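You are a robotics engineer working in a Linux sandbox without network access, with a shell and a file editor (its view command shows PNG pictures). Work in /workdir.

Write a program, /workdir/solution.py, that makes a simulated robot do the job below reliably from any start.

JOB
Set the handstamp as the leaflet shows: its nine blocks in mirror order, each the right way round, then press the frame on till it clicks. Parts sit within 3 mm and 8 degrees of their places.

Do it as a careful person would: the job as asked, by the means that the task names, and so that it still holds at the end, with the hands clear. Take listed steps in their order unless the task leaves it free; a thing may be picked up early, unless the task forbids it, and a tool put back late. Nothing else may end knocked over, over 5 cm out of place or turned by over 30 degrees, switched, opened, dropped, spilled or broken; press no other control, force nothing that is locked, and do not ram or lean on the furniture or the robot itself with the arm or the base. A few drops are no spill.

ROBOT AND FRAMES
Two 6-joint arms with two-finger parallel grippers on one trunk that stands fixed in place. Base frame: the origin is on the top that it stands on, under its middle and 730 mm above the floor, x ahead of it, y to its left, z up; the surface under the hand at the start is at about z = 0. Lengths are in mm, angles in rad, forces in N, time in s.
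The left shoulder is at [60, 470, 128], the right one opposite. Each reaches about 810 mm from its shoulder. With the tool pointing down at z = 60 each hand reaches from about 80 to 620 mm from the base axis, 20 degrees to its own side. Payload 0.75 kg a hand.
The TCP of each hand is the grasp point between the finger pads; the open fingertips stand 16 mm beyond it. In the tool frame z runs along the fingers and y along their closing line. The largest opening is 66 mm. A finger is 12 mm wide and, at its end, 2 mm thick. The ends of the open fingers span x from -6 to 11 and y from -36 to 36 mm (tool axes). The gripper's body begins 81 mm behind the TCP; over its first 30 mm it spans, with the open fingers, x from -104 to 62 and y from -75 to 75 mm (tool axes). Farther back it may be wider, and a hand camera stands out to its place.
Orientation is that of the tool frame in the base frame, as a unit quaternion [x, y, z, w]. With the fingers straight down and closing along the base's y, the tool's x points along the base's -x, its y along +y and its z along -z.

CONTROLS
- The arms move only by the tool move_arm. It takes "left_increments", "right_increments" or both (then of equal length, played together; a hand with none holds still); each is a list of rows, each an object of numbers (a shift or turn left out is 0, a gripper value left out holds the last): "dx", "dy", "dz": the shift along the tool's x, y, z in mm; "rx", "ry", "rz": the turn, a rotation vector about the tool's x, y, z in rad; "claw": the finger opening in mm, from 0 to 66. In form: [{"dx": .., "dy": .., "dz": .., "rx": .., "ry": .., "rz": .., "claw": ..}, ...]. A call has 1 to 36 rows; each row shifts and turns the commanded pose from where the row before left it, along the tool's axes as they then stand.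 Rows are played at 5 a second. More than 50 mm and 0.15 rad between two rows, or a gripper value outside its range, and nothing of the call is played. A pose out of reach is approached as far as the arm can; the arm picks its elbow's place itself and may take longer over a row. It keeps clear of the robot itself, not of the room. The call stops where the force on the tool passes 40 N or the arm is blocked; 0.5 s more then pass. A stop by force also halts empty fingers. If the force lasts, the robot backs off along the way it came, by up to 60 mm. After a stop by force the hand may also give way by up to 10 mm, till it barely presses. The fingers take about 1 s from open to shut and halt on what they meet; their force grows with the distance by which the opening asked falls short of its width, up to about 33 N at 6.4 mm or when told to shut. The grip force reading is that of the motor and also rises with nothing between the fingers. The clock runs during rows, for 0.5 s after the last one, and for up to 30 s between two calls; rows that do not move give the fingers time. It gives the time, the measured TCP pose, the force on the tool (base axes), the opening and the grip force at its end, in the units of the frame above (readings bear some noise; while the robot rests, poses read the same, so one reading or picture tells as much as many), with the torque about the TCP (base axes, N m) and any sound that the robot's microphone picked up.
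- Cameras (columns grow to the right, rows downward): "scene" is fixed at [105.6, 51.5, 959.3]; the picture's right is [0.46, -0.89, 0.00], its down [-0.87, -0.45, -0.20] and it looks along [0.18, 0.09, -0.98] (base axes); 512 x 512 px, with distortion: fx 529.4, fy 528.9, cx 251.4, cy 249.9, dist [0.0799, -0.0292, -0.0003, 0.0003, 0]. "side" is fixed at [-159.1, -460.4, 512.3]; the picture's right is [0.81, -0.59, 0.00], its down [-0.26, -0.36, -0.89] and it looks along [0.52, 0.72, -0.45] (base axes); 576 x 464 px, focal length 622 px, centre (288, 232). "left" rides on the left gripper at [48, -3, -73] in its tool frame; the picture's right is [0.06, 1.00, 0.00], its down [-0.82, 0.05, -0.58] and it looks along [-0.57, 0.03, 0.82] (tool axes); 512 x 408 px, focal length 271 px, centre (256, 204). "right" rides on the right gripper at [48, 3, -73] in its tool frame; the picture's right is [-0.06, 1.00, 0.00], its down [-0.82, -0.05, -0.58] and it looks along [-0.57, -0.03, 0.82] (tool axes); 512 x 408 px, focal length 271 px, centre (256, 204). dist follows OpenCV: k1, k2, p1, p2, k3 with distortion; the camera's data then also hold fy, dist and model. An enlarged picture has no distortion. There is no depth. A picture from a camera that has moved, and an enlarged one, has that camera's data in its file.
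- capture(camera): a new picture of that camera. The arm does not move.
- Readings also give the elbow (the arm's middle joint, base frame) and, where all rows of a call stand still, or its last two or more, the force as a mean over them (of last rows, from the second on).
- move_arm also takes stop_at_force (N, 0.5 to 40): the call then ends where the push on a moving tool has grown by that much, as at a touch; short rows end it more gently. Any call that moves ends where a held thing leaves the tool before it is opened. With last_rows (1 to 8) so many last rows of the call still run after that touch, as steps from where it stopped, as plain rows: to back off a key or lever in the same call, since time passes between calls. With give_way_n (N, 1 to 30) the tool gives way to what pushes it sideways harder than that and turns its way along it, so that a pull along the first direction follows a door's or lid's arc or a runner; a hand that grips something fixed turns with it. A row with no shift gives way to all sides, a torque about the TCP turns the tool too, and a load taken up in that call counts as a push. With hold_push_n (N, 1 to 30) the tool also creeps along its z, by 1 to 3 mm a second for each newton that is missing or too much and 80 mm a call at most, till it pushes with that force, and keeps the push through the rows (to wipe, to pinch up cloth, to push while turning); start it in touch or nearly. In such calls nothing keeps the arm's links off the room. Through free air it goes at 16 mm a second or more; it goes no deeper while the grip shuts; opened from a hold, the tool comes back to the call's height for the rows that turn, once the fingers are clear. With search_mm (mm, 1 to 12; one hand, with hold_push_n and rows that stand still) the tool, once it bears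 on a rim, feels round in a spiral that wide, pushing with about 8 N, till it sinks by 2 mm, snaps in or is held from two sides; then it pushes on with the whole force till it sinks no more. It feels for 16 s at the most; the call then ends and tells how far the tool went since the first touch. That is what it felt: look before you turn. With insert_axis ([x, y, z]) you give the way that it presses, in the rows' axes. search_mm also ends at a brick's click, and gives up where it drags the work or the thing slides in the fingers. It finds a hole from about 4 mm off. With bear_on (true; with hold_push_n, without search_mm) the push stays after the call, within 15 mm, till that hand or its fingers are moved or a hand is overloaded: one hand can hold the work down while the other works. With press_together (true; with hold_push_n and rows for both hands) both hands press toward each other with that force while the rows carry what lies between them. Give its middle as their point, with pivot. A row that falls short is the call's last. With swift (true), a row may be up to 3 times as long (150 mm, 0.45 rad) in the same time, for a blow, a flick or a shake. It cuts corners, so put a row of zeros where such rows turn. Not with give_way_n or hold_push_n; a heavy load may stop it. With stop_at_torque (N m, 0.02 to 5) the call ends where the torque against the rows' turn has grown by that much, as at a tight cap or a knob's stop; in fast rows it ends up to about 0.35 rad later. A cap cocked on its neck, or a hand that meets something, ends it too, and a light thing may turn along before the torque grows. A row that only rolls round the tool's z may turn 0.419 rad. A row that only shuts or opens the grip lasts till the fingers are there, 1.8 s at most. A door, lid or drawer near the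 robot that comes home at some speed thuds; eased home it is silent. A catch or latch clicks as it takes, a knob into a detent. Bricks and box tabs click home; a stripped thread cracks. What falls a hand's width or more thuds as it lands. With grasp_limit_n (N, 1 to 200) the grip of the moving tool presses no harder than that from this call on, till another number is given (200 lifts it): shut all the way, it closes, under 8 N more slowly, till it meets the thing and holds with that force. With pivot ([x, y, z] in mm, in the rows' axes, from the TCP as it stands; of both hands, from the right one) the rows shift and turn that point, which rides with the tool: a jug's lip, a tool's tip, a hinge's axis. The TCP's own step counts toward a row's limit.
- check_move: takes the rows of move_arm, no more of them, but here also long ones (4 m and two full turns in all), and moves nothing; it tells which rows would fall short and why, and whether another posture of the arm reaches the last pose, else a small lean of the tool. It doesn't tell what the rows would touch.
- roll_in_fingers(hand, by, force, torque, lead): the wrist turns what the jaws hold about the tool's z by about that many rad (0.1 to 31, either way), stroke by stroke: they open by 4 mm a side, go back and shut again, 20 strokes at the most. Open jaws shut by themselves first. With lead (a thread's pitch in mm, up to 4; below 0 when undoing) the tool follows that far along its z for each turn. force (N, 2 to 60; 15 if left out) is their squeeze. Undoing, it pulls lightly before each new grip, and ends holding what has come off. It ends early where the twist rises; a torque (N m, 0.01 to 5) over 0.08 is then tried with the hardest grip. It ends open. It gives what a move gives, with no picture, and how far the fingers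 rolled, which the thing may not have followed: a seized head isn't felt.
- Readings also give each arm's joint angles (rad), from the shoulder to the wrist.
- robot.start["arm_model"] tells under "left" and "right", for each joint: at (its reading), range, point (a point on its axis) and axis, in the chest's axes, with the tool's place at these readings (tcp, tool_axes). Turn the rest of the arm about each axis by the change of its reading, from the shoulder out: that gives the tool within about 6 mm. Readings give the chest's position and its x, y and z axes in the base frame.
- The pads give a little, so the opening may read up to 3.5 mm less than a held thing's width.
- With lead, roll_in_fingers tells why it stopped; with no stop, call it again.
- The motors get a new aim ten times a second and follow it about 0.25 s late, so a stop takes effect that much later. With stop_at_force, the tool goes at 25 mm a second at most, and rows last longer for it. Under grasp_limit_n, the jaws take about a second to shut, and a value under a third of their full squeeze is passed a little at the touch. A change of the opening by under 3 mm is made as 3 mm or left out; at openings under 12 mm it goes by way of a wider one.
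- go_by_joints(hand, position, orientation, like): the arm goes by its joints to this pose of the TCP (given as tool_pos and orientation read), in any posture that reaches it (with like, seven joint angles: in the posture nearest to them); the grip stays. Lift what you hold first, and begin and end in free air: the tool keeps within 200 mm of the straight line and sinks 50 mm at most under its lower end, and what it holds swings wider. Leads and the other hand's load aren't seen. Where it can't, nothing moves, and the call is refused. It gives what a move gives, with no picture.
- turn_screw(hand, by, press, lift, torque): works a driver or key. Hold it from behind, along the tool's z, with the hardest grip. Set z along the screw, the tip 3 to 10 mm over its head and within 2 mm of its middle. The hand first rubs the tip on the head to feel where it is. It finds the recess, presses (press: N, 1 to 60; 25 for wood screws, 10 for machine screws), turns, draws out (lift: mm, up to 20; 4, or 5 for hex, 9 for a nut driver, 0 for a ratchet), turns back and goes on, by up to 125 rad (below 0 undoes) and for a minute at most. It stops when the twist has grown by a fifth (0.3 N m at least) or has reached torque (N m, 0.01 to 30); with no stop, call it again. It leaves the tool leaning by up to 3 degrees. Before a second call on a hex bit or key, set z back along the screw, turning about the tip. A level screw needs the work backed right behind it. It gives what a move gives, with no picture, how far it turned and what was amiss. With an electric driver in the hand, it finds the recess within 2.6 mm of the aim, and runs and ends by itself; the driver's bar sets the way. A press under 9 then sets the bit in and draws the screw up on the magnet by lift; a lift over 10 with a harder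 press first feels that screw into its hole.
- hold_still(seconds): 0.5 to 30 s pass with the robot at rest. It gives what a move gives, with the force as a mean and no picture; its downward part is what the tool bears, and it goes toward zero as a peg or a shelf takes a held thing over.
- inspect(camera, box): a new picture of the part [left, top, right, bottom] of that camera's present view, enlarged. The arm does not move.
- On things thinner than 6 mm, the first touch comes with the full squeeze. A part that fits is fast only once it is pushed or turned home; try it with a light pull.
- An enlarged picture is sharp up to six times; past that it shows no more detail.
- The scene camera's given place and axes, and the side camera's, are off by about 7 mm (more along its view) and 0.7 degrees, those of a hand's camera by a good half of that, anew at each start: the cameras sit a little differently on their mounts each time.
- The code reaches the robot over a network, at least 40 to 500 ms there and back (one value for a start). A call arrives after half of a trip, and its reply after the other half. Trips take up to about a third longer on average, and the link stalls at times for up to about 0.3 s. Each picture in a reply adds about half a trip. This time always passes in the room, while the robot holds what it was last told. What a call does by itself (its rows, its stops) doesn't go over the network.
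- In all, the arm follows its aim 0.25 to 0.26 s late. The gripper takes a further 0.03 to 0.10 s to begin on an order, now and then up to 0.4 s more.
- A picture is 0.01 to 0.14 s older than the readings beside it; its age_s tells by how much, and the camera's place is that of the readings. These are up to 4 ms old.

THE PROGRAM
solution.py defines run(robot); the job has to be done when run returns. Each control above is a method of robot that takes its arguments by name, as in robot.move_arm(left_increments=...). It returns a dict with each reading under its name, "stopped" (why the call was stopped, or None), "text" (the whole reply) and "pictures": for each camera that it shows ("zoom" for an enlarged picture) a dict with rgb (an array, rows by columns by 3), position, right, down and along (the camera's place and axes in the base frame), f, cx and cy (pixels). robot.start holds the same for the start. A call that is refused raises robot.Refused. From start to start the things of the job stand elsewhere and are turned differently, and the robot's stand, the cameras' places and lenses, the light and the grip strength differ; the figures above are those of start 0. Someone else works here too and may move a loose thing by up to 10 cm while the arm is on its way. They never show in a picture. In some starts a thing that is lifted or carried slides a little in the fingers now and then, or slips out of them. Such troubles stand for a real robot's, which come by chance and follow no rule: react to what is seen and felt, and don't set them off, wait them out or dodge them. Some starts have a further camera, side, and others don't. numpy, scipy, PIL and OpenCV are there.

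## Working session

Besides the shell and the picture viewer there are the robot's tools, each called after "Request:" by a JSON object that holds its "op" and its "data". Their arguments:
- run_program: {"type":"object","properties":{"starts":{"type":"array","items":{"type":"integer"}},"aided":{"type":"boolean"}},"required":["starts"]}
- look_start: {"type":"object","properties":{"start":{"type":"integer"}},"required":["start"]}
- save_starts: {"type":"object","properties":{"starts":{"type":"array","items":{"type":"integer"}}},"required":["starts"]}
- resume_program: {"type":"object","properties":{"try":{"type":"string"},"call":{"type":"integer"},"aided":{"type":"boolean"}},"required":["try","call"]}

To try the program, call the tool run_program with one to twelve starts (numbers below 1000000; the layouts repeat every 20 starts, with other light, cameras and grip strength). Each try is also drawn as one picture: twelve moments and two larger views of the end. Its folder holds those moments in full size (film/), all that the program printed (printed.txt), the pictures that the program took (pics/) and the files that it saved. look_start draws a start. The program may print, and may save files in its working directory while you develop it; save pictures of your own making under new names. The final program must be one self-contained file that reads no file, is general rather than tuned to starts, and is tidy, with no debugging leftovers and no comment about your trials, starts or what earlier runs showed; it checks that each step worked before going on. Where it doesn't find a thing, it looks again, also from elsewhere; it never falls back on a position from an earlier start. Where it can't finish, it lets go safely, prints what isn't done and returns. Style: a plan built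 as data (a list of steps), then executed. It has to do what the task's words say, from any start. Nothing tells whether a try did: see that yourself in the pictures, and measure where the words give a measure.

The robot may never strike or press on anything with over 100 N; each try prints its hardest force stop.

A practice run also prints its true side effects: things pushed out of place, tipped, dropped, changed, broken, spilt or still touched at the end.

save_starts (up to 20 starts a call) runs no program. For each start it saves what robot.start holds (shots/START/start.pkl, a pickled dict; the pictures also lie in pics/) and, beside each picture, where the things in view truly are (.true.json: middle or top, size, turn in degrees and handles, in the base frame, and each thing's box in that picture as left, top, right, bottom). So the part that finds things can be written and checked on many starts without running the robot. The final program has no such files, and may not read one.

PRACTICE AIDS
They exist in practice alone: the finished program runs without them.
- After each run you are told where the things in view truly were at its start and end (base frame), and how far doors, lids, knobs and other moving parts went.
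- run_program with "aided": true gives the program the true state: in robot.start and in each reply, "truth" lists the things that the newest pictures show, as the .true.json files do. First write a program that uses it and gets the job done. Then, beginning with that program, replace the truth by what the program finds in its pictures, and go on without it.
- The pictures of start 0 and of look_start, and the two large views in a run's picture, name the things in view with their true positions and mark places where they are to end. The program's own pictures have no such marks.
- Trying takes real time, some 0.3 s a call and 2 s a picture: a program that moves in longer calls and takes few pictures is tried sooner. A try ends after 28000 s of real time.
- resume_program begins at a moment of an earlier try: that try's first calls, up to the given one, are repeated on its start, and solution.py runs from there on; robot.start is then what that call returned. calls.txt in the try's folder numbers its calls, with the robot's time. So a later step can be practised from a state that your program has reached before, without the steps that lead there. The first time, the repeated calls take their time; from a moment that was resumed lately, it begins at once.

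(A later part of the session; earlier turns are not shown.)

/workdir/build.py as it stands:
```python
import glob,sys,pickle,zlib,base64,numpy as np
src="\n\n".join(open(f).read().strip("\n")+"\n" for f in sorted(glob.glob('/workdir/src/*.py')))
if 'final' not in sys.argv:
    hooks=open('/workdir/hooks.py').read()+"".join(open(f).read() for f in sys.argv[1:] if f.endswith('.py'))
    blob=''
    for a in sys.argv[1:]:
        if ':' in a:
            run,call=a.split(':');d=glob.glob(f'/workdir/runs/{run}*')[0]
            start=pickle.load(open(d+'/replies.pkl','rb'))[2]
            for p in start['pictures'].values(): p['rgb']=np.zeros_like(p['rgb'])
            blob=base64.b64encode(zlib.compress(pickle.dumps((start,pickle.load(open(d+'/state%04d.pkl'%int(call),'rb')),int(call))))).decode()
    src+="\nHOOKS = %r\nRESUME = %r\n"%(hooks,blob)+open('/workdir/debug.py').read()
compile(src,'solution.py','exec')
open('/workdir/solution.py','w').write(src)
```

```bash
cd /workdir && python3 build.py final && sed -n 1,620p solution.py
```

```text
"""Sets the handstamp to print MINT 47238 and presses its retaining frame on.

The scene camera finds the parts roughly. Every grasp and every insertion is then steered
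with the hand's own camera, by fitting edge models of the parts to its pictures.
Lengths are in mm, poses are 4x4 matrices in the base frame.
"""
import collections
import contextlib
import copy
import functools
import itertools

import cv2
import numpy as np
from scipy.ndimage import gaussian_filter1d
from scipy.spatial.transform import Rotation


class Setback(Exception):
    """A step did not work out."""


class Stopped(Setback):
    """A move has met something, or what the hand held has left it."""


class Slid(Setback):
    """The part has moved in the fingers."""


# ---------------------------------------------------------------- poses


def rot(vector):
    return Rotation.from_rotvec(np.array(vector, float)).as_matrix()


def rotvec(matrix):
    return Rotation.from_matrix(matrix[:3, :3]).as_rotvec()


def pose(place=(0, 0, 0), turn=None):
    T = np.eye(4)
    T[:3, 3] = place
    if turn is not None:
        T[:3, :3] = turn
    return T


def shift(x=0.0, y=0.0, z=0.0):
    return pose((x, y, z))


def spin(yaw):
    return pose(turn=rot((0, 0, yaw)))


def inv(T):
    return pose(-T[:3, :3].T @ T[:3, 3], T[:3, :3].T)


def apply(T, points):
    return np.asarray(points, float) @ T[:3, :3].T + T[:3, 3]


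def about(point, turn):
    """A turn about a point."""
    return pose(point, rot(turn)) @ pose(np.negative(point))


def gap(T, goal):
    """The shift and the turn, in base axes, that bring a pose to the goal."""
    return np.r_[goal[:3, 3] - T[:3, 3], rotvec(goal[:3, :3] @ T[:3, :3].T)]


def yaw_of(T):
    return np.arctan2(T[1, 0], T[0, 0])


def levelled(T):
    return pose(T[:3, 3]) @ spin(yaw_of(T))


def at_height(T, z):
    return shift(z=z - T[2, 3]) @ T


def around(T, half, low=0.0, high=0.0):
    """The corners of a box about a pose."""
    return apply(T, grid((-half[0], half[0]), (-half[1], half[1]), (low, high)))


def wrap(angle):
    return (angle + np.pi) % (2 * np.pi) - np.pi


def unit(v):
    return v / (np.linalg.norm(v, axis=-1, keepdims=True) + 1e-12)


def norm(v):
    return float(np.linalg.norm(v))


def grid(*axes):
    """All combinations of the given values, one to a row."""
    return np.stack(np.meshgrid(*axes, indexing="ij"), -1).reshape(-1, len(axes)).astype(float)


def span(half, step):
    return np.arange(-half, half + step / 2, step)


UP = np.array([0.0, 0.0, 1.0])
DOWNWARD = pose(turn=np.diag([-1.0, 1.0, -1.0]))


# ---------------------------------------------------------------- models of the parts

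TEXT = "MINT47238"
BOARD, BOARD_Z = (360.0, 120.0), 10.0

# A block's origin is the middle of its sole; y points to the top of its glyph.
FOOT = (6.0, 9.5, 8.2)
STEM = (6.0, 7.42, 23.6)
STEM_ROUNDING = 0.47
GLYPH_TOP = 25.1
FALLEN_MIDDLE = 15.0    # the origin of one that lies on its side is on the ground, this far from its sole
STROKE = 0.84
W, H = 3.95, 5.63
LOOP = [(1.94, 0), (W, 1.76), (W, 3.87), (1.94, H), (-1.94, H), (-W, 3.87), (-W, 1.76), (-1.94, 0), (1.94, 0)]
GLYPHS = {
    "M": [[(-W, -H), (-W, H), (0, -0.75), (W, H), (W, -H)]],
    "I": [[(-2.5, H), (2.5, H)], [(0, H), (0, -H)], [(-2.5, -H), (2.5, -H)]],
    "N": [[(-W, H), (-W, -H), (W, H), (W, -H)]],
    "T": [[(-W, H), (W, H)], [(0, H), (0, -H)]],
    "4": [[(-1.98, -H), (-1.98, H), (W, -2.5), (-W, -2.5)]],
    "7": [[(W, H), (-W, H), (1.32, -H)]],
    "2": [[(W, 3.9), (1.97, H), (-1.97, H), (-W, 3.9), (-W, 1.8), (W, -H), (-W, -H)]],
    "3": [[(3.9, 4.2), (2.1, H), (-2, H), (-3.8, 3.95), (-3.8, 1.7), (-2.04, 0.1), (0.7, 0.15)],
          [(-2.04, 0.1), (-W, -1.66), (-W, -3.9), (-2, -H), (2.06, -H), (3.9, -4.2)]],
    "8": [LOOP, [(x, -y) for x, y in LOOP]],
    "K": [[(W, H), (W, -H)], [(-W, H), (3.85, -0.94)], [(1.37, 1.18), (-W, -H)]],
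    "A": [[(-W, -H), (0, H), (W, -H)], [(-2.57, -2.25), (2.57, -2.25)]],
    "6": [[(-2.3, H), (0.42, H), (W, 1.95), (W, -3.83), (1.96, -H), (-1.96, -H), (-W, -3.83),
           (-W, -0.92), (-1.91, 0.97), (W, 0.97)]],
}
SAME_BOTH_WAYS = "IN8"

# The holder's origin is the middle of its top face; x runs to the right as seen from its red mark.
HOLDER_Z = 60.0
HOLDER = (88.75, 18.0, 11.0)
POCKET = (6.5, 10.0, 8.0)
POCKET_X = {glyph: 63.75 - 15.0 * k - 7.5 * (k > 3) for k, glyph in enumerate(TEXT)}
ROW_TOP = GLYPH_TOP - POCKET[2]
PIN_X, PIN_RADIUS, PIN_TOP = 80.75, 3.0, 8.0
CRADLE = (95.5, 25.0)
CRADLE_TOP = -6.0
BOARD_ON_HOLDER = shift(0, 60, BOARD_Z - HOLDER_Z)

# The frame's origin is the middle of its underside.
FRAME = (88.75, 18.0, 8.5)
WINDOW = (71.25, 8.0)
FRAME_ROUNDING = 0.3
FRAME_REST = 2.0

# A finger in the tool's axes: its end, and how each face leans for a mm back from the end.
TIP_Z = 16.0
TIP_X = (-1.8, 7.85)
TIP_THICKNESS = 1.73
LEAN = {"far": 0.348, "near": 0.25, "inner": 0.094, "outer": 0.385}

# The colour that falls off from the inside of an edge to its outside; ANY takes every contrast.
ANY, RED, PALE, DARK = (0, 0, 0), (1, -2, 1), (0, 0, 1.7), (-0.6, -0.6, -0.6)
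EDGE = np.dtype([("at", float, 3), ("way", float, 3), ("a", float, 3), ("b", float, 3),
                 ("cue", float, 3), ("rounding", float), ("crease", float), ("weight", float)])


def edge_points(at, way, a, b, cue=ANY, rounding=0.0, crease=0.0, weight=1.0):
    """Points on an edge between faces with normals a and b.

    The edge counts as an outline, and with the share `crease` also where both faces show.
    """
    edges = np.zeros(len(at), EDGE)
    for name, value in zip(EDGE.names, (at, way, a, b, cue, rounding, crease, weight)):
        edges[name] = value
    return edges


def line(start, end, a, b, step=1.0, trim=1.0, **kind):
    start, end = np.array(start, float), np.array(end, float)
    length, way = norm(end - start), unit(end - start)
    along = np.linspace(trim, length - trim, max(2, round((length - 2 * trim) / step) + 1))
    return edge_points(start + along[:, None] * way, way, a, b, **kind)


def corners(half):
    x, y = half[:2]
    return [((x, y), (0, 1, 0)), ((-x, y), (-1, 0, 0)), ((-x, -y), (0, -1, 0)), ((x, -y), (1, 0, 0))]


def rim(half, z, facing, x=0.0, hollow=False, **kind):
    """The four level edges of a box, or of an opening, whose level face looks up (1) or down (-1)."""
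    c = corners(half)
    return np.concatenate([
        line((c[i][0][0] + x, c[i][0][1], z), (c[i - 3][0][0] + x, c[i - 3][0][1], z),
             np.multiply(c[i][1], -1 if hollow else 1), facing * UP, **kind) for i in range(4)])


def posts(half, z0, z1, **kind):
    c = corners(half)
    return np.concatenate([line((*c[i][0], z0), (*c[i][0], z1), c[i][1], c[i - 1][1], **kind)
                           for i in range(4)])


def box(low, high):
    """A convex solid: rows (normal, offset), with normal . point <= offset inside."""
    return np.c_[np.vstack([np.eye(3), -np.eye(3)]), np.r_[high, np.negative(low)]]


def slab(half, z0, z1, x=0.0, y=0.0):
    return box((x - half[0], y - half[1], z0), (x + half[0], y + half[1], z1))


def placed(T, solids, grow=0.0):
    out = []
    for solid in solids:
        normals = solid[:, :3] @ T[:3, :3].T
        out.append(np.c_[normals, solid[:, 3] + normals @ T[:3, 3] + grow])
    return out


def room_at(points, solids):
    """How far each point at least is from the solids."""
    return np.min([(points @ solid[:, :3].T - solid[:, 3]).max(1) for solid in solids], 0)


def hidden(eye, points, solids):
    """Which of the points lie behind or in one of the solids."""
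    out = np.zeros(len(points), bool)
    for solid in solids:
        rate = (points - eye) @ solid[:, :3].T
        t = (solid[:, 3] - solid[:, :3] @ eye) / np.where(abs(rate) < 1e-9, 1e-9, rate)
        enter = np.where(rate <= -1e-9, t, 0).max(1)
        out |= enter < np.where(rate > -1e-9, t, 1).min(1).clip(max=1)
    return out


def stroke_distance(glyph, xy):
    best = np.full(xy.shape[:-1], np.inf)
    for stroke in GLYPHS[glyph]:
        for p, q in zip(np.array(stroke[:-1], float), np.array(stroke[1:], float)):
            t = ((xy - p) @ (q - p) / ((q - p) @ (q - p))).clip(0, 1)
            best = np.minimum(best, np.linalg.norm(xy - p - t[..., None] * (q - p), axis=-1))
    return best


def glyph_edges(glyph):
    spine, out = [], []
    angles = np.arange(10) * np.pi / 5 + 0.3
    for stroke in GLYPHS[glyph]:
        stroke = np.array(stroke, float)
        for p, q in zip(stroke[:-1], stroke[1:]):
            count = max(2, round(norm(q - p) / 0.8))
            for t, side in grid((np.arange(count) + 0.5) / count, (-1, 1)):
                spine.append(p + t * (q - p))
                out.append(side * unit(q - p)[::-1] * (-1, 1))
        for p in stroke:
            spine += [p] * len(angles)
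            out += list(np.c_[np.cos(angles), np.sin(angles)])
    spine, out = np.array(spine), np.array(out)
    free = stroke_distance(glyph, spine + out * (STROKE + 0.7)) > STROKE + 0.68
    at, out = (spine + out * STROKE)[free], np.pad(out[free], ((0, 0), (0, 1)))
    return np.concatenate([
        edge_points(np.c_[at, np.full(len(at), z)], np.cross(UP, out), out, facing * UP, cue=RED, weight=0.6)
        for z, facing in ((GLYPH_TOP, 1), (STEM[2], -1))])


class Model:
    """Edges to look for, the solids that hide them, and the point that the fit turns about."""

    def __init__(self, edges, solids=(), middle=(0, 0, 0), blend=0.0):
        self.edges, self.solids = np.concatenate(edges), list(solids)
        self.middle, self.blend = np.array(middle, float), blend

    def moved(self, T):
        edges = self.edges.copy()
        edges["at"] = apply(T, edges["at"])
        for name in ("way", "a", "b"):
            edges[name] = edges[name] @ T[:3, :3].T
        return Model([edges], placed(T, self.solids), apply(T, self.middle))


BLOCK_SOLIDS = [slab(FOOT, 0, FOOT[2]), slab(STEM, 0, STEM[2])]
HOLDER_SOLIDS = [slab(CRADLE, -HOLDER_Z, CRADLE_TOP), slab(HOLDER, -HOLDER[2], 0)]
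PIN_SOLIDS = [slab((PIN_RADIUS + 0.5,) * 2, 0, PIN_TOP + 0.5, x) for x in (-PIN_X, PIN_X)]
ROW_SOLIDS = [slab(STEM, 0, STEM[2] - POCKET[2], x) for x in POCKET_X.values()]


def stem_edges(cue):
    return [rim(STEM, STEM[2], 1, cue=cue, rounding=STEM_ROUNDING),
            posts(STEM, FOOT[2], STEM[2], cue=cue, rounding=STEM_ROUNDING)]


def block_model(glyph):
    foot = [rim(FOOT, 0, -1, cue=PALE), rim(FOOT, FOOT[2], 1, cue=PALE), posts(FOOT, 0, FOOT[2], cue=PALE)]
    return Model([*foot, *stem_edges(PALE), glyph_edges(glyph)], BLOCK_SOLIDS, (0, 0, 15))


def fallen_models(cue):
    """A block on its wide side and one on its narrow side, each with its head toward x."""
    foot = [rim(FOOT, 0, -1, cue=cue, rounding=0.9), rim(FOOT, FOOT[2], 1), posts(FOOT, 0, FOOT[2], cue=cue)]
    block = Model(foot + stem_edges(cue), BLOCK_SOLIDS, (0, 0, FALLEN_MIDDLE))
    block.edges["crease"] = 0.7
    for yaw, tilt in ((0, 0), (np.pi / 2, np.arctan2(FOOT[1] - STEM[1], STEM[2] - FOOT[2]))):
        T = pose(turn=rot((0, np.pi / 2 + tilt, 0))) @ spin(yaw) @ shift(z=-FALLEN_MIDDLE)
        yield block.moved(shift(z=-around(T, FOOT, 0, FOOT[2])[:, 2].min()) @ T)


def glyph_model(glyph):
    return Model([glyph_edges(glyph)], BLOCK_SOLIDS, (0, 0, GLYPH_TOP))


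def row_edges(glyphs):
    """The tops of these blocks as they stand in the holder."""
    edges = []
    for glyph in glyphs:
        edges += [glyph_edges(glyph), rim(STEM, STEM[2], 1, cue=PALE, rounding=STEM_ROUNDING)]
        for part in edges[-2:]:
            part["at"] += (POCKET_X[glyph], 0, -POCKET[2])
    return edges


def row_model():
    return Model(row_edges(TEXT), ROW_SOLIDS, (0, 0, ROW_TOP))


def holder_model(filled=(), cue=ANY, pockets=True, sides=False, glyphs=()):
    """The holder with blocks in the filled pockets: its top's outline, and whichever other edges are asked for."""
    edges = [rim(HOLDER, 0, 1, step=1.5, cue=cue, crease=0.3), *row_edges(glyphs)]
    edges += [rim(POCKET, 0, 1, x, hollow=True, crease=0.4)
              for glyph, x in POCKET_X.items() if pockets and glyph not in filled]
    edges += [line((-55, y, -HOLDER[2]), (55, y, -HOLDER[2]), (0, np.sign(y), 0), -UP, step=3.0, cue=cue)
              for y in (HOLDER[1], -HOLDER[1]) if pockets or sides]
    row = [slab(STEM, 0, STEM[2] - POCKET[2], POCKET_X[glyph]) if glyph in glyphs else
           slab(np.add(STEM, 1), 0, ROW_TOP + 1, POCKET_X[glyph]) for glyph in filled]
    return Model(edges, PIN_SOLIDS + row, blend=0.2 * pockets)


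FRAME_SOLIDS = [
    *(slab((FRAME[0] - 1, (FRAME[1] - WINDOW[1]) / 2), 0, FRAME[2], y=s * (FRAME[1] + WINDOW[1]) / 2) for s in (1, -1)),
    *(slab(((FRAME[0] - WINDOW[0]) / 2, FRAME[1] - 1), 0, FRAME[2], x=s * (FRAME[0] + WINDOW[0]) / 2) for s in (1, -1))]


def frame_model():
    edges = []
    for z, facing in ((0, -1), (FRAME[2], 1)):
        edges += [rim(FRAME, z, facing, step=1.5, trim=4.0, rounding=FRAME_ROUNDING, crease=0.4),
                  rim(WINDOW, z, facing, hollow=True, step=1.5, rounding=FRAME_ROUNDING, crease=0.4)]
    return Model(edges, FRAME_SOLIDS, (0, 0, FRAME[2] / 2))


def finger_solids(opening):
    def face(normal, point):
        normal = unit(np.array(normal, float))
        return np.r_[normal, normal @ point]

    solids = []
    for side in (1, -1):
        y = side * opening / 2
        solids.append(np.array([
            face((0, 0, 1), (0, 0, TIP_Z)), face((0, 0, -1), (0, 0, -60)),
            face((-1, 0, LEAN["far"]), (TIP_X[0], 0, TIP_Z)), face((1, 0, LEAN["near"]), (TIP_X[1], 0, TIP_Z)),
            face((0, -side, -LEAN["inner"]), (0, y, TIP_Z)),
            face((0, side, LEAN["outer"]), (0, y + side * TIP_THICKNESS, TIP_Z))]))
    return solids


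def hand_points(opening):
    """Points on the outside of the fingers, the camera and the gripper's body."""
    back, across, side, outer = grid(np.arange(0, 64, 3), np.linspace(0, 1, 5), (-1, 1), (0, 1)).T
    x = (1 - across) * (TIP_X[0] - LEAN["far"] * back) + across * (TIP_X[1] + LEAN["near"] * back)
    y = side * (opening / 2 + np.where(outer, TIP_THICKNESS + LEAN["outer"] * back, LEAN["inner"] * back))
    body = grid(np.linspace(-104, 62, 15), np.linspace(-75, 75, 13), (-81, -111))
    camera = grid((32, 48, 64), (-18, 0, 18), (-66,))
    return np.vstack([np.c_[x, y, TIP_Z - back], camera, body])


def finger_model(opening):
    edges = []
    for side in (1, -1):
        y = side * opening / 2
        far, near = np.array([TIP_X[0], y, TIP_Z]), np.array([TIP_X[1], y, TIP_Z])
        outer, inward = near + (0, side * TIP_THICKNESS, 0), (0, -side, 0)
        edges += [
            line(far, near, inward, UP, step=0.5, cue=DARK),
            line(far, far + 22 * np.array([-LEAN["far"], side * LEAN["inner"], -1]),
                 inward, (-1, 0, LEAN["far"]), cue=DARK),
            line(outer, outer + 18 * np.array([LEAN["near"], side * LEAN["outer"], -1]),
                 (1, 0, LEAN["near"]), (0, side, LEAN["outer"]), cue=DARK)]
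    return Model(edges, middle=(0, 0, TIP_Z))


# ---------------------------------------------------------------- pictures and model fitting


class Shot:
    """A picture without distortion, its camera, and the solids that are known to block its view."""

    def __init__(self, picture):
        self.image = np.asarray(picture["rgb"], np.float32)
        axes = np.c_[picture["right"], picture["down"], picture["along"]]
        self.pose = pose(picture["position"], Rotation.from_matrix(axes).as_matrix())
        self.f, self.centre = picture["f"], np.array([picture["cx"], picture["cy"]])
        self.size = np.array(self.image.shape[1::-1])
        self.screens = []

    @property
    def eye(self):
        return self.pose[:3, 3]

    def pixel(self, points):
        local = apply(inv(self.pose), points)
        return self.f * local[..., :2] / np.maximum(local[..., 2:], 1.0) + self.centre

    def on_plane(self, pixels, T):
        """Where the rays of these pixels meet the xy plane of pose T, in T's axes."""
        flat = (np.asarray(pixels, float) - self.centre) / self.f
        rays = np.concatenate([flat, np.ones_like(flat[..., :1])], -1) @ (T[:3, :3].T @ self.pose[:3, :3]).T
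        eye = apply(inv(T), self.eye)
        return eye - rays * (eye[2] / rays[..., 2:])

    def at_level(self, T, z):
        """The level pose at this height that shows in the same place as T."""
        return shift(*self.on_plane(self.pixel(T[:3, 3]), shift(z=z))[:2], z) @ spin(yaw_of(T))

    def shows(self, pixels, margin=0.0):
        return ((pixels > margin) & (pixels < self.size - margin)).all(-1)

    def scale(self, point):
        """Pixels to the mm at that point."""
        return self.f / max(apply(inv(self.pose), point)[2], 1.0)

    def read(self, pixels, image=None):
        pixels = (pixels - 0.5).astype(np.float32)
        return cv2.remap(self.image if image is None else image, pixels[..., 0], pixels[..., 1],
                         cv2.INTER_LINEAR, borderMode=cv2.BORDER_REPLICATE)

    def recoloured(self, image):
        other = copy.copy(self)
        other.image = image
        return other

    def hues(self):
        """The picture without its light and shade."""
        return self.recoloured(100 * (self.image + 12) / (self.image[..., :1] + 12))

    def flatten(self, T, xs, ys, image=None):
        """The picture laid on the xy plane of pose T, indexed [x, y], and where it shows that plane."""
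        pixels = self.pixel(apply(T, grid(xs, ys, [0]))).reshape(len(xs), len(ys), 2)
        return self.read(pixels, image), self.shows(pixels)


def redness(rgb):
    log = np.log(rgb + 12.0)
    return log[..., 0] - 2 * log[..., 1] + log[..., 2]


def contrast(slope, cue, colour):
    """How strong an edge is, given the slope of the colour from its inside to its outside."""
    strength = np.where(cue.any(-1), -(slope * cue).sum(-1), np.linalg.norm(slope, axis=-1))
    return np.maximum(strength, 0) / (colour.mean(-1) + 25)


def edges_in_view(shot, model, T, screens=(), margin=3.0):
    """The model's edge points that the picture should show, with their outward ways in the picture."""
    edges, eye = model.edges.copy(), apply(inv(T), shot.eye)
    sight = unit(eye - edges["at"])
    fa, fb = (sight * edges["a"]).sum(1), (sight * edges["b"]).sum(1)
    outline, crease = fa * fb < 0, (fa > 0) & (fb > 0)
    edges["weight"] *= np.where(outline, 1.0, crease * edges["crease"])
    edges["cue"][crease] = ANY
    outward = unit(edges["a"] * abs(fb)[:, None] + edges["b"] * abs(fa)[:, None])
    keep = (edges["weight"] > 0) & ~hidden(eye, edges["at"], placed(np.eye(4), model.solids, -0.05))
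    edges["at"] += edges["rounding"][:, None] * (outward - edges["a"] - edges["b"])
    points = apply(T, edges["at"])
    pixels = shot.pixel(points)
    keep &= shot.shows(pixels, margin) & ~hidden(shot.eye, points, [*shot.screens, *screens])
    edges, points, pixels, outward = edges[keep], points[keep], pixels[keep], outward[keep]
    along = shot.pixel(points + 0.5 * edges["way"] @ T[:3, :3].T) - pixels
    across = unit(along[:, ::-1] * (-1, 1))
    flip = ((shot.pixel(points + 0.5 * outward @ T[:3, :3].T) - pixels) * across).sum(1) < 0
    across[flip] *= -1
    keep = np.linalg.norm(along, axis=1) > 0.08 * shot.scale(apply(T, model.middle))
    return edges[keep], pixels[keep], along[keep], across[keep]


class Sighting:
    """For each edge point in view, the strongest few edges of the picture within reach (mm) of it."""

    def __init__(self, shot, model, T, screens, reach):
        self.shot = shot
        self.edges, self.pixels, along, self.across = edges_in_view(shot, model, T, screens)
        if not len(self.edges):
            return
        depth = apply(inv(shot.pose) @ T, self.edges["at"])[:, 2]
        self.scale = shot.f / depth
        scale = np.median(self.scale)
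        steps = span(np.ceil(reach * scale) + 5, 0.5)
        lines = self.pixels[:, None] + self.across[:, None] * steps[:, None]
        colour = np.mean([shot.read(lines + t * along[:, None]) for t in span(1, 0.5)], 0)
        slope = 2 * gaussian_filter1d(colour, 1.5, axis=1, order=1)
        strength = contrast(slope, self.edges["cue"][:, None], colour)
        if model.blend:
            strength = gaussian_filter1d(strength, 2 * max(model.blend * scale, 1.0), axis=1)
        before, here, after = strength[:, :-2], strength[:, 1:-1], strength[:, 2:]
        peaks = np.where((here > before) & (here >= after) & (abs(steps[1:-1]) < steps[-1] - 2), here, 0)
        exact = steps[1:-1] + 0.25 * (before - after) / np.minimum(before - 2 * here + after, -1e-9)
        best = np.argsort(-peaks, axis=1)[:, :4]
        self.offsets, peaks = np.take_along_axis(exact, best, 1), np.take_along_axis(peaks, best, 1)
        relative = peaks / (peaks[:, :1] + 1e-9)
        self.trust = ((peaks - 0.008) / (peaks + 0.03)).clip(0) * np.sqrt(relative)

    def misses(self, T, width):
        """Each point's distance (mm) to its likeliest edge, and the trust in that match."""
        moved = ((self.shot.pixel(apply(T, self.edges["at"])) - self.pixels) * self.across).sum(1)
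        miss = (self.offsets - moved[:, None]) / self.scale[:, None]
        width = np.maximum(width, 0.6 / self.scale)[:, None]
        trust = self.trust / (1 + (miss / width) ** 2) ** 2
        rows, best = np.arange(len(miss)), trust.argmax(1)
        return miss[rows, best], trust[rows, best]

    def rates(self, T, middle):
        """How far each point moves across its edge (mm) for a shift and a turn of the part."""
        camera = inv(self.shot.pose) @ T
        local = apply(camera, self.edges["at"])
        way = np.c_[self.across, -(self.across * local[:, :2]).sum(1) / local[:, 2]] @ camera[:3, :3]
        return np.c_[way, np.cross(self.edges["at"] - middle, way)]


class Fit:
    """A fitted pose, the share of its edge points that were found, and their number."""

    def __init__(self, T, found=0.0, count=0, red=0.0):
        self.pose, self.found, self.count, self.red = T, found, count, red


def fit(shots, model, guess, slack, reaches, screens=(), start=None, middle=None, within=0.3):
    """Fits the model's pose to the pictures; an edge counts as found where it shows within so many mm.

    slack holds how far the pose may plausibly lie from the guess: along and about the model's x, y and z.
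    """
    middle = model.middle if middle is None else np.array(middle, float)
    stiffness = np.diag(1 / np.square(slack))
    T = guess if start is None else start
    for reach in reaches:
        sightings = [s for s in (Sighting(shot, model, T, screens, reach) for shot in shots) if len(s.edges)]
        if not sightings:
            return Fit(guess)
        for width in reach * np.array([0.8, 0.6, 0.45, 0.35]):
            off = inv(T) @ guess
            normal, pull = stiffness.copy(), stiffness @ np.r_[apply(off, middle) - middle, rotvec(off)]
            for s in sightings:
                miss, trust = s.misses(T, width)
                rates = s.rates(T, middle)
                weight = trust * s.edges["weight"] / (0.15 ** 2 + (0.5 / s.scale) ** 2 + (0.3 * width) ** 2)
                normal += rates.T @ (rates * weight[:, None])
                pull += rates.T @ (weight * miss)
            step = np.linalg.solve(normal, pull)
            T = T @ pose(step[:3]) @ about(middle, step[3:])
    found = np.concatenate([s.misses(T, within)[1] for s in sightings]) > 0.15
    red = (np.concatenate([s.edges["cue"] for s in sightings]) == RED).all(1)
    return Fit(T, found.mean(), int(found.sum()), found[red].mean() if red.any() else 0.0)


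def edge_scores(shot, model, poses, moves, screens, blur, most):
    """How well the model's edges show at each of these poses, moved in each of these ways."""
    sigma = max(blur * shot.scale(apply(poses[0], model.middle)), 0.8)
    smooth = cv2.GaussianBlur(shot.image, (0, 0), sigma)
    by_row, by_column = (g * sigma for g in np.gradient(smooth, axis=(0, 1)))
    scores = np.zeros((len(poses), len(moves)))
    for T, row in zip(poses, scores):
        edges, _, _, across = edges_in_view(shot, model, T, screens)
        some = np.linspace(0, len(edges) - 1, min(most, len(edges))).astype(int)
        edges, across = edges[some], across[some].astype(np.float32)
        for part in np.array_split(np.arange(len(moves)), len(moves) // 1500 + 1) if len(edges) else ():
            pixels = shot.pixel(apply(T, edges["at"]) + moves[part, None])
            slope = shot.read(pixels, by_column) * across[:, :1] + shot.read(pixels, by_row) * across[:, 1:]
            strength = contrast(slope, edges["cue"].astype(np.float32), shot.read(pixels, smooth))
            row[part] = (strength / (strength + 0.08) * shot.shows(pixels)).mean(1)
    return scores


def sweep(shots, model, guess, shifts, turns=(0.0,), screens=(), blur=0.6, most=260, axis=UP):
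    """Of the guess shifted and turned in all these ways (in its own axes), the pose that fits best."""
    poses, moves = [guess @ about(model.middle, np.multiply(axis, turn)) for turn in turns], shifts @ guess[:3, :3].T
    scores = sum(edge_scores(shot, model, poses, moves, screens, blur, most) for shot in shots)
    turn, move = np.unravel_index(scores.argmax(), scores.shape)
    return pose(moves[move]) @ poses[turn]


# ---------------------------------------------------------------- the robot


class Link:
    """Calls the robot's controls, and keeps the newest readings and all that was heard."""

    def __init__(self, robot):
        self.robot, self.readings, self.sounds = robot, robot.start, ""

    def call(self, control, **arguments):
        self.readings = getattr(self.robot, control)(**arguments)
        self.sounds += str(self.readings.get("heard", ""))
        return self.readings


class Camera:
    def __init__(self, robot, name):
        self.robot, self.name = robot, name
        self.first = Shot(robot.start["pictures"][name])
```

```bash
cd /workdir && sed -n 620,1130p solution.py
```

```text
        self.first = Shot(robot.start["pictures"][name])

    def take(self, points=None, at=None):
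        """A picture of the whole view, or an enlarged one of these points for the camera at that pose."""
        view = copy.copy(self.first)
        view.pose = view.pose if at is None else at
        pixels = np.array([(0, 0), view.size]) if points is None else view.pixel(points).clip(0, view.size)
        low, high = pixels.min(0), pixels.max(0)
        size = np.round(view.size * ((high - low + 6) / view.size).max().clip(0.17, 1.0))
        corner = np.round((low + high - size) / 2).clip(0, view.size - size)
        box = [int(v) for v in (*corner, *(corner + size))]
        return Shot(self.robot.inspect(camera=self.name, box=box)["pictures"]["zoom"])


class Chain:
    """The kinematics of one arm."""

    JOINTS = [0, 1, 3, 4, 5, 6]
    SWING = 1.324   # how far inward the first joint may aim, so that the arm keeps clear of the trunk

    def __init__(self, start, side):
        model = start["arm_model"][side]
        chest = pose(start["chest position"], np.transpose(start["chest axes"]))
        self.zero, self.limits = (np.array(model[key])[self.JOINTS] for key in ("at", "range"))
        self.points = apply(chest, model["point"])[self.JOINTS]
        self.axes = unit(np.array(model["axis"])[self.JOINTS] @ chest[:3, :3].T)
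        self.tool = chest @ pose(model["tcp"], Rotation.from_matrix(np.transpose(model["tool_axes"])).as_matrix())
        self.shoulder = self.points[1]

    def forward(self, joints):
        """The tool's pose, and its rates of shift and turn for each joint."""
        T, axes, points = np.eye(4), [], []
        for axis, point, turn in zip(self.axes, self.points, Rotation.from_rotvec(
                self.axes * (joints - self.zero)[:, None]).as_matrix()):
            axes.append(T[:3, :3] @ axis)
            points.append(apply(T, point))
            T = T @ pose(point - turn @ point, turn)
        T = T @ self.tool
        return T, np.vstack([np.cross(axes, T[:3, 3] - points).T, np.transpose(axes)])

    def inverse(self, goal, joints):
        """The joints nearest to the given ones that reach the goal, or None."""
        for _ in range(40):
            T, rates = self.forward(joints)
            step = np.linalg.lstsq(rates, gap(T, goal), rcond=None)[0]
            joints = joints + step * min(1.0, 0.3 / (abs(step).max() + 1e-12))
            joints[2] = max(joints[2], 0.1)
            if abs(step).max() < 1e-6:
                return joints
        return None

    def allows(self, joints, margin):
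        room = np.ptp(self.limits, axis=1) / 2 - margin
        return joints is not None and (abs(joints - self.limits.mean(1)) < room).all()

    def posture(self, goal, margin=0.04):
        """The joints for a hand that points about downward, or None where the arm cannot stand so."""
        out = goal[:2, 3] - self.shoulder[:2]
        joints = self.inverse(goal, np.array([np.arctan2(out[1], out[0]) * self.axes[0, 2], 0.3, 1.0, 0, 1.8, 0]))
        if joints is None:
            return None
        joints[5] = wrap(joints[5])
        return joints if self.allows(joints, margin) and joints[2] > 10 * margin else None

    def solve(self, goal, joints):
        """The joints for the goal, the short way round if the wrist's range has room for that."""
        near = self.inverse(goal, joints)
        joints = near if self.allows(near, -0.01) else self.posture(goal, 0.0)
        if joints is None:
            raise Setback("a place is out of reach")
        return self.clear_of_trunk(joints)

    def clear_of_trunk(self, joints):
        return np.r_[min(joints[0], self.SWING), joints[1:]]

    def drawn_in(self, goal, joints, bend=0.3):
        """The goal, drawn toward the shoulder by as little as it takes to keep the elbow bent."""
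        for inward in np.arange(0, 41, 5):
            nearer = pose(inward * unit(self.shoulder - goal[:3, 3])) @ goal
            bent = self.inverse(nearer, np.r_[joints[:2], max(joints[2], 0.6), joints[3:]])
            if bent is not None and bent[2] > bend:
                return nearer
        return goal

    def eased(self, goal, pivot):
        """The goal, leaning about this point of the tool by as little as the first joint's swing calls for."""
        for lean in np.arange(0, 0.07, 0.005):
            leaning = about(apply(goal, pivot), (0, lean, 0)) @ goal
            joints = self.posture(leaning, 0.0)
            if joints is None or joints[0] < self.SWING:
                break
        return leaning


class Arm:
    """One arm with its gripper and camera.

    Each joint follows its command only once that leads by some amount, which differs with the
    direction. The arm learns these leads as it moves, and adds them to its commands.
    """

    SIDEWAYS = np.array([True, False, False, True, False, True])

    def __init__(self, link, side):
        self.link, self.side = link, side
        self.camera = Camera(link.robot, side)
        # The given kinematics go with the readings; the others, and the camera's mount, are corrected from pictures.
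        self.given, self.chain = Chain(link.readings, side), Chain(link.readings, side)
        self.mount = inv(self.tool_as_read) @ self.camera.first.pose
        slack, sag = np.array([4, 18, 10, 5, 7, 5]) / 1000, np.array([0, 14, 8, 0, 0, 0]) / 1000
        self.leads = np.array([-slack - sag, slack - sag])
        self.command, self.aimed = None, None

    def reading(self, name):
        return self.link.readings[f"{self.side}_{name}"]

    @property
    def opening(self):
        return self.reading("grip_width")

    @property
    def push(self):
        return self.reading("ft_force")[2]

    @property
    def tool_as_read(self):
        return pose(self.reading("tool_pos"), Rotation.from_quat(self.reading("orientation")).as_matrix())

    @property
    def joints(self):
        """The joint angles, made finer with the help of the tool's pose."""
        joints = np.array(self.reading("joint angles"))[Chain.JOINTS]
        T, rates = self.given.forward(joints)
        weight = np.repeat([0.015, 1.0], 3)
        return joints + np.linalg.lstsq(np.vstack([rates * weight[:, None], np.eye(6)]),
                                        np.r_[gap(T, self.tool_as_read) * weight, np.zeros(6)], rcond=None)[0]

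    @property
    def tool(self):
        return self.chain.forward(self.joints)[0]

    def look(self, points=None):
        shot = self.camera.take(points, self.tool @ self.mount)
        shot.pose, shot.screens = self.tool @ self.mount, placed(self.tool, finger_solids(self.opening), 0.7)
        return shot

    def true_up(self, seen, known):
        """Corrects the joints' zeros by a thing of known pose; gives the pose at which it shows then."""
        tool, rates = self.chain.forward(self.joints)
        doubt, spread = np.array([12, 12, 1.5, 0.012, 0.012, 0.01]), np.array([8, 8, 12, 35, 35, 90]) / 1000
        self.chain.zero -= np.linalg.lstsq(
            np.vstack([rates / doubt[:, None], np.diag(1 / spread)]),
            np.r_[gap(tool, known @ inv(seen) @ tool) / doubt, np.zeros(6)], rcond=None)[0]
        return self.tool @ inv(tool) @ seen

    def anchor(self, lift=0.0):
        """Sets the command outright, so that it is known again."""
        self.command = self.given.drawn_in(shift(z=lift) @ self.tool_as_read, self.joints, 0.45)
        self.link.call("go_by_joints", hand=self.side, position=self.command[:3, 3].tolist(),
                       orientation=Rotation.from_matrix(self.command[:3, :3]).as_quat().tolist())

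    def play(self, commands, claw=None, **options):
        """Commands these poses, a row for each where the limits allow; tells whether all were in reach."""
        rows = []
        for goal in commands:
            way = gap(self.command, goal)
            for left in range(int(max(norm(way[:3]) / 48, norm(way[3:]) / 0.145)) + 1, 0, -1):
                step = inv(self.command) @ goal
                # The robot takes shifts to a tenth of a mm and turns to a hundredth of a degree.
                move, turn = np.round(step[:3, 3] / left, 1), np.radians(np.round(np.degrees(rotvec(step) / left), 2))
                rows.append(dict(zip(("dx", "dy", "dz", "rx", "ry", "rz"), np.r_[move, turn].tolist())))
                self.command = self.command @ pose(move, rot(turn))
        if claw is not None:
            rows[0]["claw"] = float(claw)
        for first in range(0, len(rows), 36):
            reply = self.link.call("move_arm", **{f"{self.side}_increments": rows[first:first + 36]}, **options)
            if reply["stopped"] or "out of reach" in reply["text"]:
                self.anchor(10)
                if reply["stopped"]:
                    raise Stopped(reply["stopped"])
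                return False
        return True

    def lead(self, ways):
        return self.leads.mean(0) + ways * (self.leads[1] - self.leads[0]) / 2

    def follow(self, path, claw=None, gain=0.6):
        """Moves the joints along a path. Those that move the tool sideways are left free of pull at its end."""
        ways = np.sign(np.diff(path, axis=0)) * (np.ptp(path, axis=0) > 0.0015)
        commands = [path[0] + self.lead(0.8 * ways[0])]
        commands += [joints + self.lead(way) for joints, way in zip(path[1:], ways)]
        commands += [commands[-1], path[-1] + self.lead(ways[-1] * ~self.SIDEWAYS)]
        self.aimed = path[-1]
        if not self.play([self.given.forward(c)[0] for c in commands], claw):
            return False
        miss = (path[-1] - self.joints).clip(-0.015, 0.015)
        for joint in np.flatnonzero(ways[-1] * (path[-1] - path[0]) > 0.004):
            self.leads[int(ways[-1, joint] > 0), joint] += gain * miss[joint]
        return True

    def move(self, goal, claw=None, pace=35.0, learn=True):
        """Goes in a straight line to the goal, by so many mm a row."""
        first, start = self.joints, self.tool
        goal = self.chain.drawn_in(goal, first)
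        last = self.chain.solve(goal, first)
        way = goal[:3, 3] - start[:3, 3]
        count = int(1.3 * max(norm(way) / pace, abs(last - first)[[0, 5]].sum() / 0.14)) + 2
        path = [first]
        for t in np.arange(1, count) / count:
            t -= 0.3 * np.sin(2 * np.pi * t) / (2 * np.pi)
            between = first + t * (last - first)
            T = pose(start[:3, 3] + t * way, self.chain.forward(between)[0][:3, :3])
            joints = self.chain.inverse(T, between)
            path.append(between if joints is None else self.chain.clear_of_trunk(joints))
        return self.follow(np.array(path + [last]), claw, 0.6 * learn)

    def approach(self, goal, height=10.0, side=(0, 1, 0)):
        """Comes down onto the goal a little from one side, with every joint arriving the same way each time."""
        last, above, below = (self.chain.solve(shift(z=z) @ goal, self.joints) for z in (0, height, -5))
        toward_side = side @ self.chain.forward(last)[1][:3] > 10
        ways = np.where(self.SIDEWAYS, 1.0 - 2 * toward_side, np.sign(below - last))
        first = last - ways * np.maximum(ways * (last - above), 0.009)
        for _ in range(3):
            self.follow(np.linspace(self.joints, first, 4))
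            if (ways * (last - self.joints)).min() > 0.003:
                break
        return self.follow(np.linspace(first, last, 5), gain=0.5)

    def sink(self, depth, pace=2.5):
        """Carries on straight down after an approach; tells whether nothing stopped it."""
        last = self.chain.solve(shift(z=-depth) @ self.chain.forward(self.aimed)[0], self.aimed)
        with contextlib.suppress(Stopped):
            return self.follow(np.linspace(self.aimed, last, int(depth / pace) + 2), gain=0.0)
        return False

    def rise(self, height, pace=8.0, learn=True):
        return self.move(shift(z=height) @ self.tool, pace=pace, learn=learn)

    def grip(self, opening, force=200.0):
        with contextlib.suppress(Stopped):
            self.play([self.command] * 4, opening, grasp_limit_n=force)

    def find_fingers(self):
        """Corrects the camera's pose so that the fingers show where the readings put them."""
        shot = self.look(apply(self.tool, grid((-12, 14), (-30, 30), (-6, TIP_Z))))
        tool, model, shot.screens = self.tool, finger_model(self.opening), []
        rough = sweep([shot], model, tool, grid(span(14, 1), span(12, 1), span(14, 2)))
        seen = fit([shot], model, tool, (5, 5, 5, 0.007, 0.007, 0.007), (2.5, 1.5, 0.8, 0.5), start=rough)
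        if seen.found > 0.8:
            self.mount = inv(seen.pose) @ shot.pose
        return seen.found > 0.8


# ---------------------------------------------------------------- finding the parts


def turned(xy, yaw):
    return xy @ rot((0, 0, yaw))[:2, :2]


def inside(xy, half):
    return (abs(xy[..., 0]) < half[0]) & (abs(xy[..., 1]) < half[1])


def likeliest(shot, image, plane, halves, marked, unmarked, count):
    """The level poses at which the image is highest on a marked shape, compared to an unmarked one."""
    step = 2.0
    xs, ys = span(halves[0], step), span(halves[1], step)
    flat, seen = shot.flatten(plane, xs, ys, image)
    flat[~seen] = np.median(flat)
    xy, yaws = grid(span(110, step), span(110, step)).reshape(111, 111, 2), np.arange(60) * np.pi / 60
    best, best_yaw = np.full(flat.shape, -np.inf), np.zeros(flat.shape)
    for yaw in yaws:
        def mean(shape):
            mask = shape(turned(xy, yaw)).astype(np.float32)
            return cv2.filter2D(flat, -1, mask / mask.sum(), borderType=cv2.BORDER_REPLICATE)

        score = mean(marked) - np.max([mean(shape) for shape in unmarked], 0)
        best_yaw[score > best] = yaw
        best = np.maximum(best, score)
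    poses = []
    for _ in range(count):
        i, j = np.unravel_index(best.argmax(), best.shape)
        poses.append(plane @ shift(xs[i], ys[j]) @ spin(best_yaw[i, j]))
        best[max(i - 15, 0):i + 16, max(j - 15, 0):j + 16] = -np.inf
    return poses


def beside(half, near, far):
    """The two strips along the long sides of a bar, and the two patches beyond its ends."""
    middle, width = (near + far) / 2, (far - near) / 2
    strips = [lambda p, s=s: inside(p - (0, s * (half[1] + middle)), (half[0], width)) for s in (1, -1)]
    return strips, lambda p: inside(abs(p) - (half[0] + middle, 0), (width, half[1]))


def holder_candidates(shot):
    grey = np.log(shot.image[..., 2] + 12) - np.log(shot.image[..., 0] + 12) + 0.5 * np.log(shot.image[..., 2] + 12)
    strips, ends = beside(HOLDER, 3, 12)
    return likeliest(shot, grey, shift(280, 0, HOLDER_Z), (260, 360), lambda p: inside(p, HOLDER),
                     [lambda p: strips[0](p) | ends(p), lambda p: strips[1](p) | ends(p)], 4)


def frame_candidates(shot, plane, halves):
    dark = -np.log(shot.image[..., 0].clip(max=np.percentile(shot.image[..., 0], 45)) + 12)
    strips, ends = beside(FRAME, 2, 9)
    return likeliest(shot, dark, plane, halves, lambda p: inside(p, FRAME) & ~inside(p, WINDOW),
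                     [lambda p, s=s: s(p) | ends(p) | inside(p, np.subtract(WINDOW, 3)) for s in strips], 4)


def standardised(rows):
    return unit(rows - rows.mean(-1, keepdims=True)).astype(np.float32)


class GlyphReader:
    """Finds upright blocks in a picture by the red glyphs on their pale tops."""

    STEP = 0.5

    def __init__(self):
        self.patch = grid(span(9, self.STEP), span(9, self.STEP))
        self.patch = self.patch[np.linalg.norm(self.patch, axis=1) < 9]
        self.kinds = [(glyph, yaw) for glyph in GLYPHS for yaw in np.arange(72) * np.pi / 36]
        self.templates = standardised(np.array([
            (0.5 + (STROKE - stroke_distance(glyph, turned(self.patch, yaw))) / 0.8).clip(0, 1)
            for glyph, yaw in self.kinds]))

    def read(self, shot, plane, halves):
        """Each glyph's best (score, block pose) within so many mm of a pose at the height of the soles."""
        plane = plane @ shift(z=GLYPH_TOP - 0.4)
        xs, ys = span(halves[0] + 8, self.STEP), span(halves[1] + 8, self.STEP)
        log = np.log(shot.image + 12)
        red = np.minimum(redness(shot.image), 2 * (log[..., 0] - log[..., 1])).clip(0)
        flat, seen = shot.flatten(plane, xs, ys, red)
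        if not seen.any():
            return {}
        blobs = cv2.GaussianBlur((flat - np.median(flat[seen]) - 0.2).clip(0) * seen, (0, 0), 4 / self.STEP,
                                 borderType=cv2.BORDER_CONSTANT)
        shifts, found = grid(span(4, 0.5), span(4, 0.5)), {}
        for i, j in peaks_of(blobs, 25, 0.012, 30):
            places = (xs[i], ys[j]) + shifts
            pixels = shot.pixel(apply(plane, np.pad(places[:, None] + self.patch, ((0, 0), (0, 0), (0, 1)))))
            if not shot.shows(pixels[len(shifts) // 2]).all():
                continue
            scores = standardised(shot.read(pixels, red)) @ self.templates.T
            place, kind = np.unravel_index(scores.argmax(), scores.shape)
            glyph, yaw = self.kinds[kind]
            if scores.max() > found.get(glyph, (0.6,))[0]:
                found[glyph] = (scores.max(), plane @ shift(*places[place], 0.4 - GLYPH_TOP) @ spin(yaw))
        return found


def peaks_of(image, apart, least, most):
    """The places of the image's highest peaks."""
    peaks = np.argwhere((image == cv2.dilate(image, np.ones((apart, apart)))) & (image > least))
    return peaks[np.argsort(-image[tuple(peaks.T)])[:most]]


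def fit_fallen(shot, guess, reach, yaws=(0.0,)):
    """The best fit of a block that lies on its side within reach of the guess. Red tells its head from its foot."""
    ends = [grid(x - FALLEN_MIDDLE + span(1, 0.5), span(5, 0.5), (4, 7, 10)) for x in (STEM[2] + 0.8, 2)]
    fits = []
    for model, yaw in itertools.product(fallen_models(PALE if guess[2, 3] < HOLDER_Z - 20 else ANY), yaws):
        rough = sweep([shot], model, guess @ spin(yaw), grid(span(reach, 1.25), span(reach, 1.25), [0]),
                      span(0.3, 0.1), blur=0.8, most=100)
        seen = fit([shot], model, rough, (5, 5, 6, 0.003, 0.003, 0.15), (2, 1.3, 0.8, 0.5))
        head, foot = np.percentile(redness(shot.read(shot.pixel(apply(seen.pose, ends)))), 95, axis=1) > 0.5
        fits.append(Fit(seen.pose, seen.found * (seen.count > 35) + 0.1 * head - 0.2 * foot))
    return max(fits, key=lambda f: f.found)


class Bench:
    """Where the parts lie. Its finders take `look`, which gives a camera's picture of some points or of all."""

    def __init__(self, reader):
        self.reader = reader
        self.holder, self.frame, self.blocks, self.seated = None, None, {}, set()
        self.unconfirmed = []   # where a part seemed to be, but a hand's camera has not found it

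    @property
    def board(self):
        return self.holder @ BOARD_ON_HOLDER

    def upright(self, apart_from):
        """The solids of the blocks that stand in the holder and on the board."""
        solids = placed(self.holder, [slab(STEM, 0, ROW_TOP, POCKET_X[glyph]) for glyph in self.seated])
        for glyph, T in self.blocks.items():
            solids += placed(T, BLOCK_SOLIDS) * (glyph != apart_from)
        return solids

    def obstacles(self, apart_from):
        """The solids that a hand has to keep clear of, with the space behind the board where the leaflet leans."""
        solids = self.upright(apart_from) + placed(self.holder, HOLDER_SOLIDS + PIN_SOLIDS)
        solids += placed(self.board, [np.array([[0, -0.9, 0.43, -0.9 * (BOARD[1] + 25)]])])
        if self.frame is not None and apart_from != "frame":
            solids += placed(self.frame, FRAME_SOLIDS)
        return solids

    def in_pocket(self, glyph, T, within):
        off = inv(self.holder @ shift(POCKET_X.get(glyph, 1000))) @ T
        return norm(off[:2, 3]) < within and (abs(off[0, 0]) if glyph in SAME_BOTH_WAYS else off[0, 0]) > 0.96

    def row_is_in_place(self, look):
        return bool(self.seated) and any(self.in_pocket(glyph, T, 2.5) for glyph, (_, T) in self.read_row(look).items())

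    def take_stock(self, look):
        """Finds the loose parts anew. A block counts as seated till it shows elsewhere."""
        found = {glyph: T for glyph, T in self.find_blocks(look).items()
                 if all(norm((T - place)[:2, 3]) > 4 for place in self.unconfirmed)}
        self.seated -= {glyph for glyph, T in found.items() if not self.in_pocket(glyph, T, 6)}
        self.blocks = {glyph: T for glyph, T in found.items() if glyph not in self.seated}
        self.frame = self.find_frame(look)

    def find_holder(self, look):
        model, whole, best = holder_model(self.seated, PALE, pockets=False), look(), Fit(None, 0.85)

        def colour(T, ys):
            patch, seen = whole.flatten(T @ shift(z=BOARD_Z - HOLDER_Z), span(300, 10), ys)
            return np.median(np.log(patch[seen] + 12), axis=0) if seen.any() else np.zeros(3)

        for guess in holder_candidates(whole):
            shot = look(around(guess, (105, 35)))
            rough = sweep([shot], model, guess, grid(span(8, 1), span(5, 1), (-20, 0, 20)), span(0.04, 0.02))
            seen = fit([shot], model, rough, (4, 4, 15, 0.01, 0.01, 0.04), (2, 1.2, 0.8), within=0.7)
            if seen.found > best.found and seen.count > 150:
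                best = Fit(shot.at_level(seen.pose, HOLDER_Z), seen.found)
            if best.found > 0.95:
                break
        if best.pose is None:
            return None
        # The board reaches far out behind the holder only; in doubt, the holder faces the robot.
        return min((best.pose, best.pose @ spin(np.pi)), key=lambda way: norm(
            colour(way, np.arange(75, 166, 10)) - colour(way, span(45, 5))) - 0.2 * way[0, 1])

    def in_row(self, shot, T):
        """Whether this block's top shows where that of a block in the row would."""
        top = shot.pixel(apply(T, (0, 0, GLYPH_TOP)))
        return inside(shot.on_plane(top, self.holder @ shift(z=ROW_TOP)), (PIN_X, POCKET[1] + 2))

    def read_row(self, look):
        soles = self.holder @ shift(z=-POCKET[2])
        shot = look(around(soles, (95, 25), 0, GLYPH_TOP))
        found = self.reader.read(shot, soles, HOLDER)
        return {glyph: (score, T) for glyph, (score, T) in found.items() if self.in_row(shot, T)}

    def find_blocks(self, look):
        """The upright blocks on the holder and, piece by piece, on the board."""
        found, half, whole = self.read_row(look), (84, 76), look()
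        for x, y in grid(span(296, 148), (-65, 65)):
            tile = self.board @ shift(x, y)
            if not whole.shows(whole.pixel(around(tile, (50, 45)))).any():
                continue
            shot = look(around(tile, half, 0, GLYPH_TOP))
            for glyph, (score, T) in self.reader.read(shot, tile, half).items():
                if score > max(found.get(glyph, (0,))[0], 0.78) and not self.in_row(shot, T):
                    found[glyph] = (score, T)
        return {glyph: T for glyph, (_, T) in found.items()}

    def find_fallen(self, look, before):
        """A block on its side. It is sought where the view differs from an earlier one and no block stands."""
        now, best, block = look(), 0.7, None
        change = cv2.GaussianBlur(abs(np.log(now.image + 12) - np.log(before.image + 12)).mean(-1), (0, 0), 3)
        upright = placed(np.eye(4), self.upright(None), 2)

        def possible(T):
            middle = apply(T, [(0, 0, STEM[0])])
            return inside(apply(inv(self.board), middle[0]), BOARD) and not hidden(now.eye, middle, upright)[0]

        for row, column in peaks_of(change, 11, 0.08, 60):
            guess = self.resting(now, shift(*now.on_plane((column, row), np.eye(4))))
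            if possible(guess):
                shot = look(around(guess, (40, 40)))
                seen = fit_fallen(shot, guess, 12.5, np.arange(10) * np.pi / 5)
                score = seen.found + 0.5 * min(change[row, column], 0.4)
                if score > best and possible(seen.pose):
                    best, block = score, self.resting(shot, seen.pose)
        return block

    def resting(self, shot, T):
        """The pose on the board that shows in the same place as T, or that on the holder if this is in the way."""
        low = shot.at_level(T, BOARD_Z)
        covered = inside(apply(inv(self.holder), low[:3, 3]), np.add(CRADLE, 5))
        return shot.at_level(T, HOLDER_Z) if covered else low

    def find_frame(self, look):
        """The frame, if it lies on the board."""
        model = frame_model()
        for guess in frame_candidates(look(), self.board @ shift(z=FRAME[2]), np.subtract(BOARD, 10)):
            guess = at_height(guess, BOARD_Z)
            shot = look(around(guess, (105, 35)))
            rough = sweep([shot], model, guess, grid(span(12, 1), span(6, 1), [0]), span(0.06, 0.02))
            seen = fit([shot], model, rough, (4, 4, 3, 0.005, 0.005, 0.04), (2, 1.2, 0.8), within=0.5)
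            if seen.found > 0.73 and seen.count > 350 and not inside(apply(inv(self.holder), seen.pose[:3, 3]), CRADLE):
                return shot.at_level(seen.pose, BOARD_Z)
        return None


# ---------------------------------------------------------------- the job

TRAVEL_Z = 135.0
PAD_X = 3.0
FINGERTIPS = np.array([PAD_X, 0, TIP_Z])
TURNS = (0.0, np.pi, np.pi / 2, -np.pi / 2)
PITCHES = (0.0, 0.2, -0.13, -0.26, 0.4)
LOOKOUTS = ((290, 90), (180, 160), (290, 260))   # on each arm's own side
FALLEN = "a fallen block"
FRAME_GRIPS = (-34, -42, -50, -26, 0, 25)   # best is where the camera looks straight down on the window's end


def pinch(x, height, yaw=0.0, pitch=0.0):
    """The tool's pose on a part, with the fingertips at this place of it; pitch leans it to its camera's side."""
    height += 4 * abs(pitch)
```

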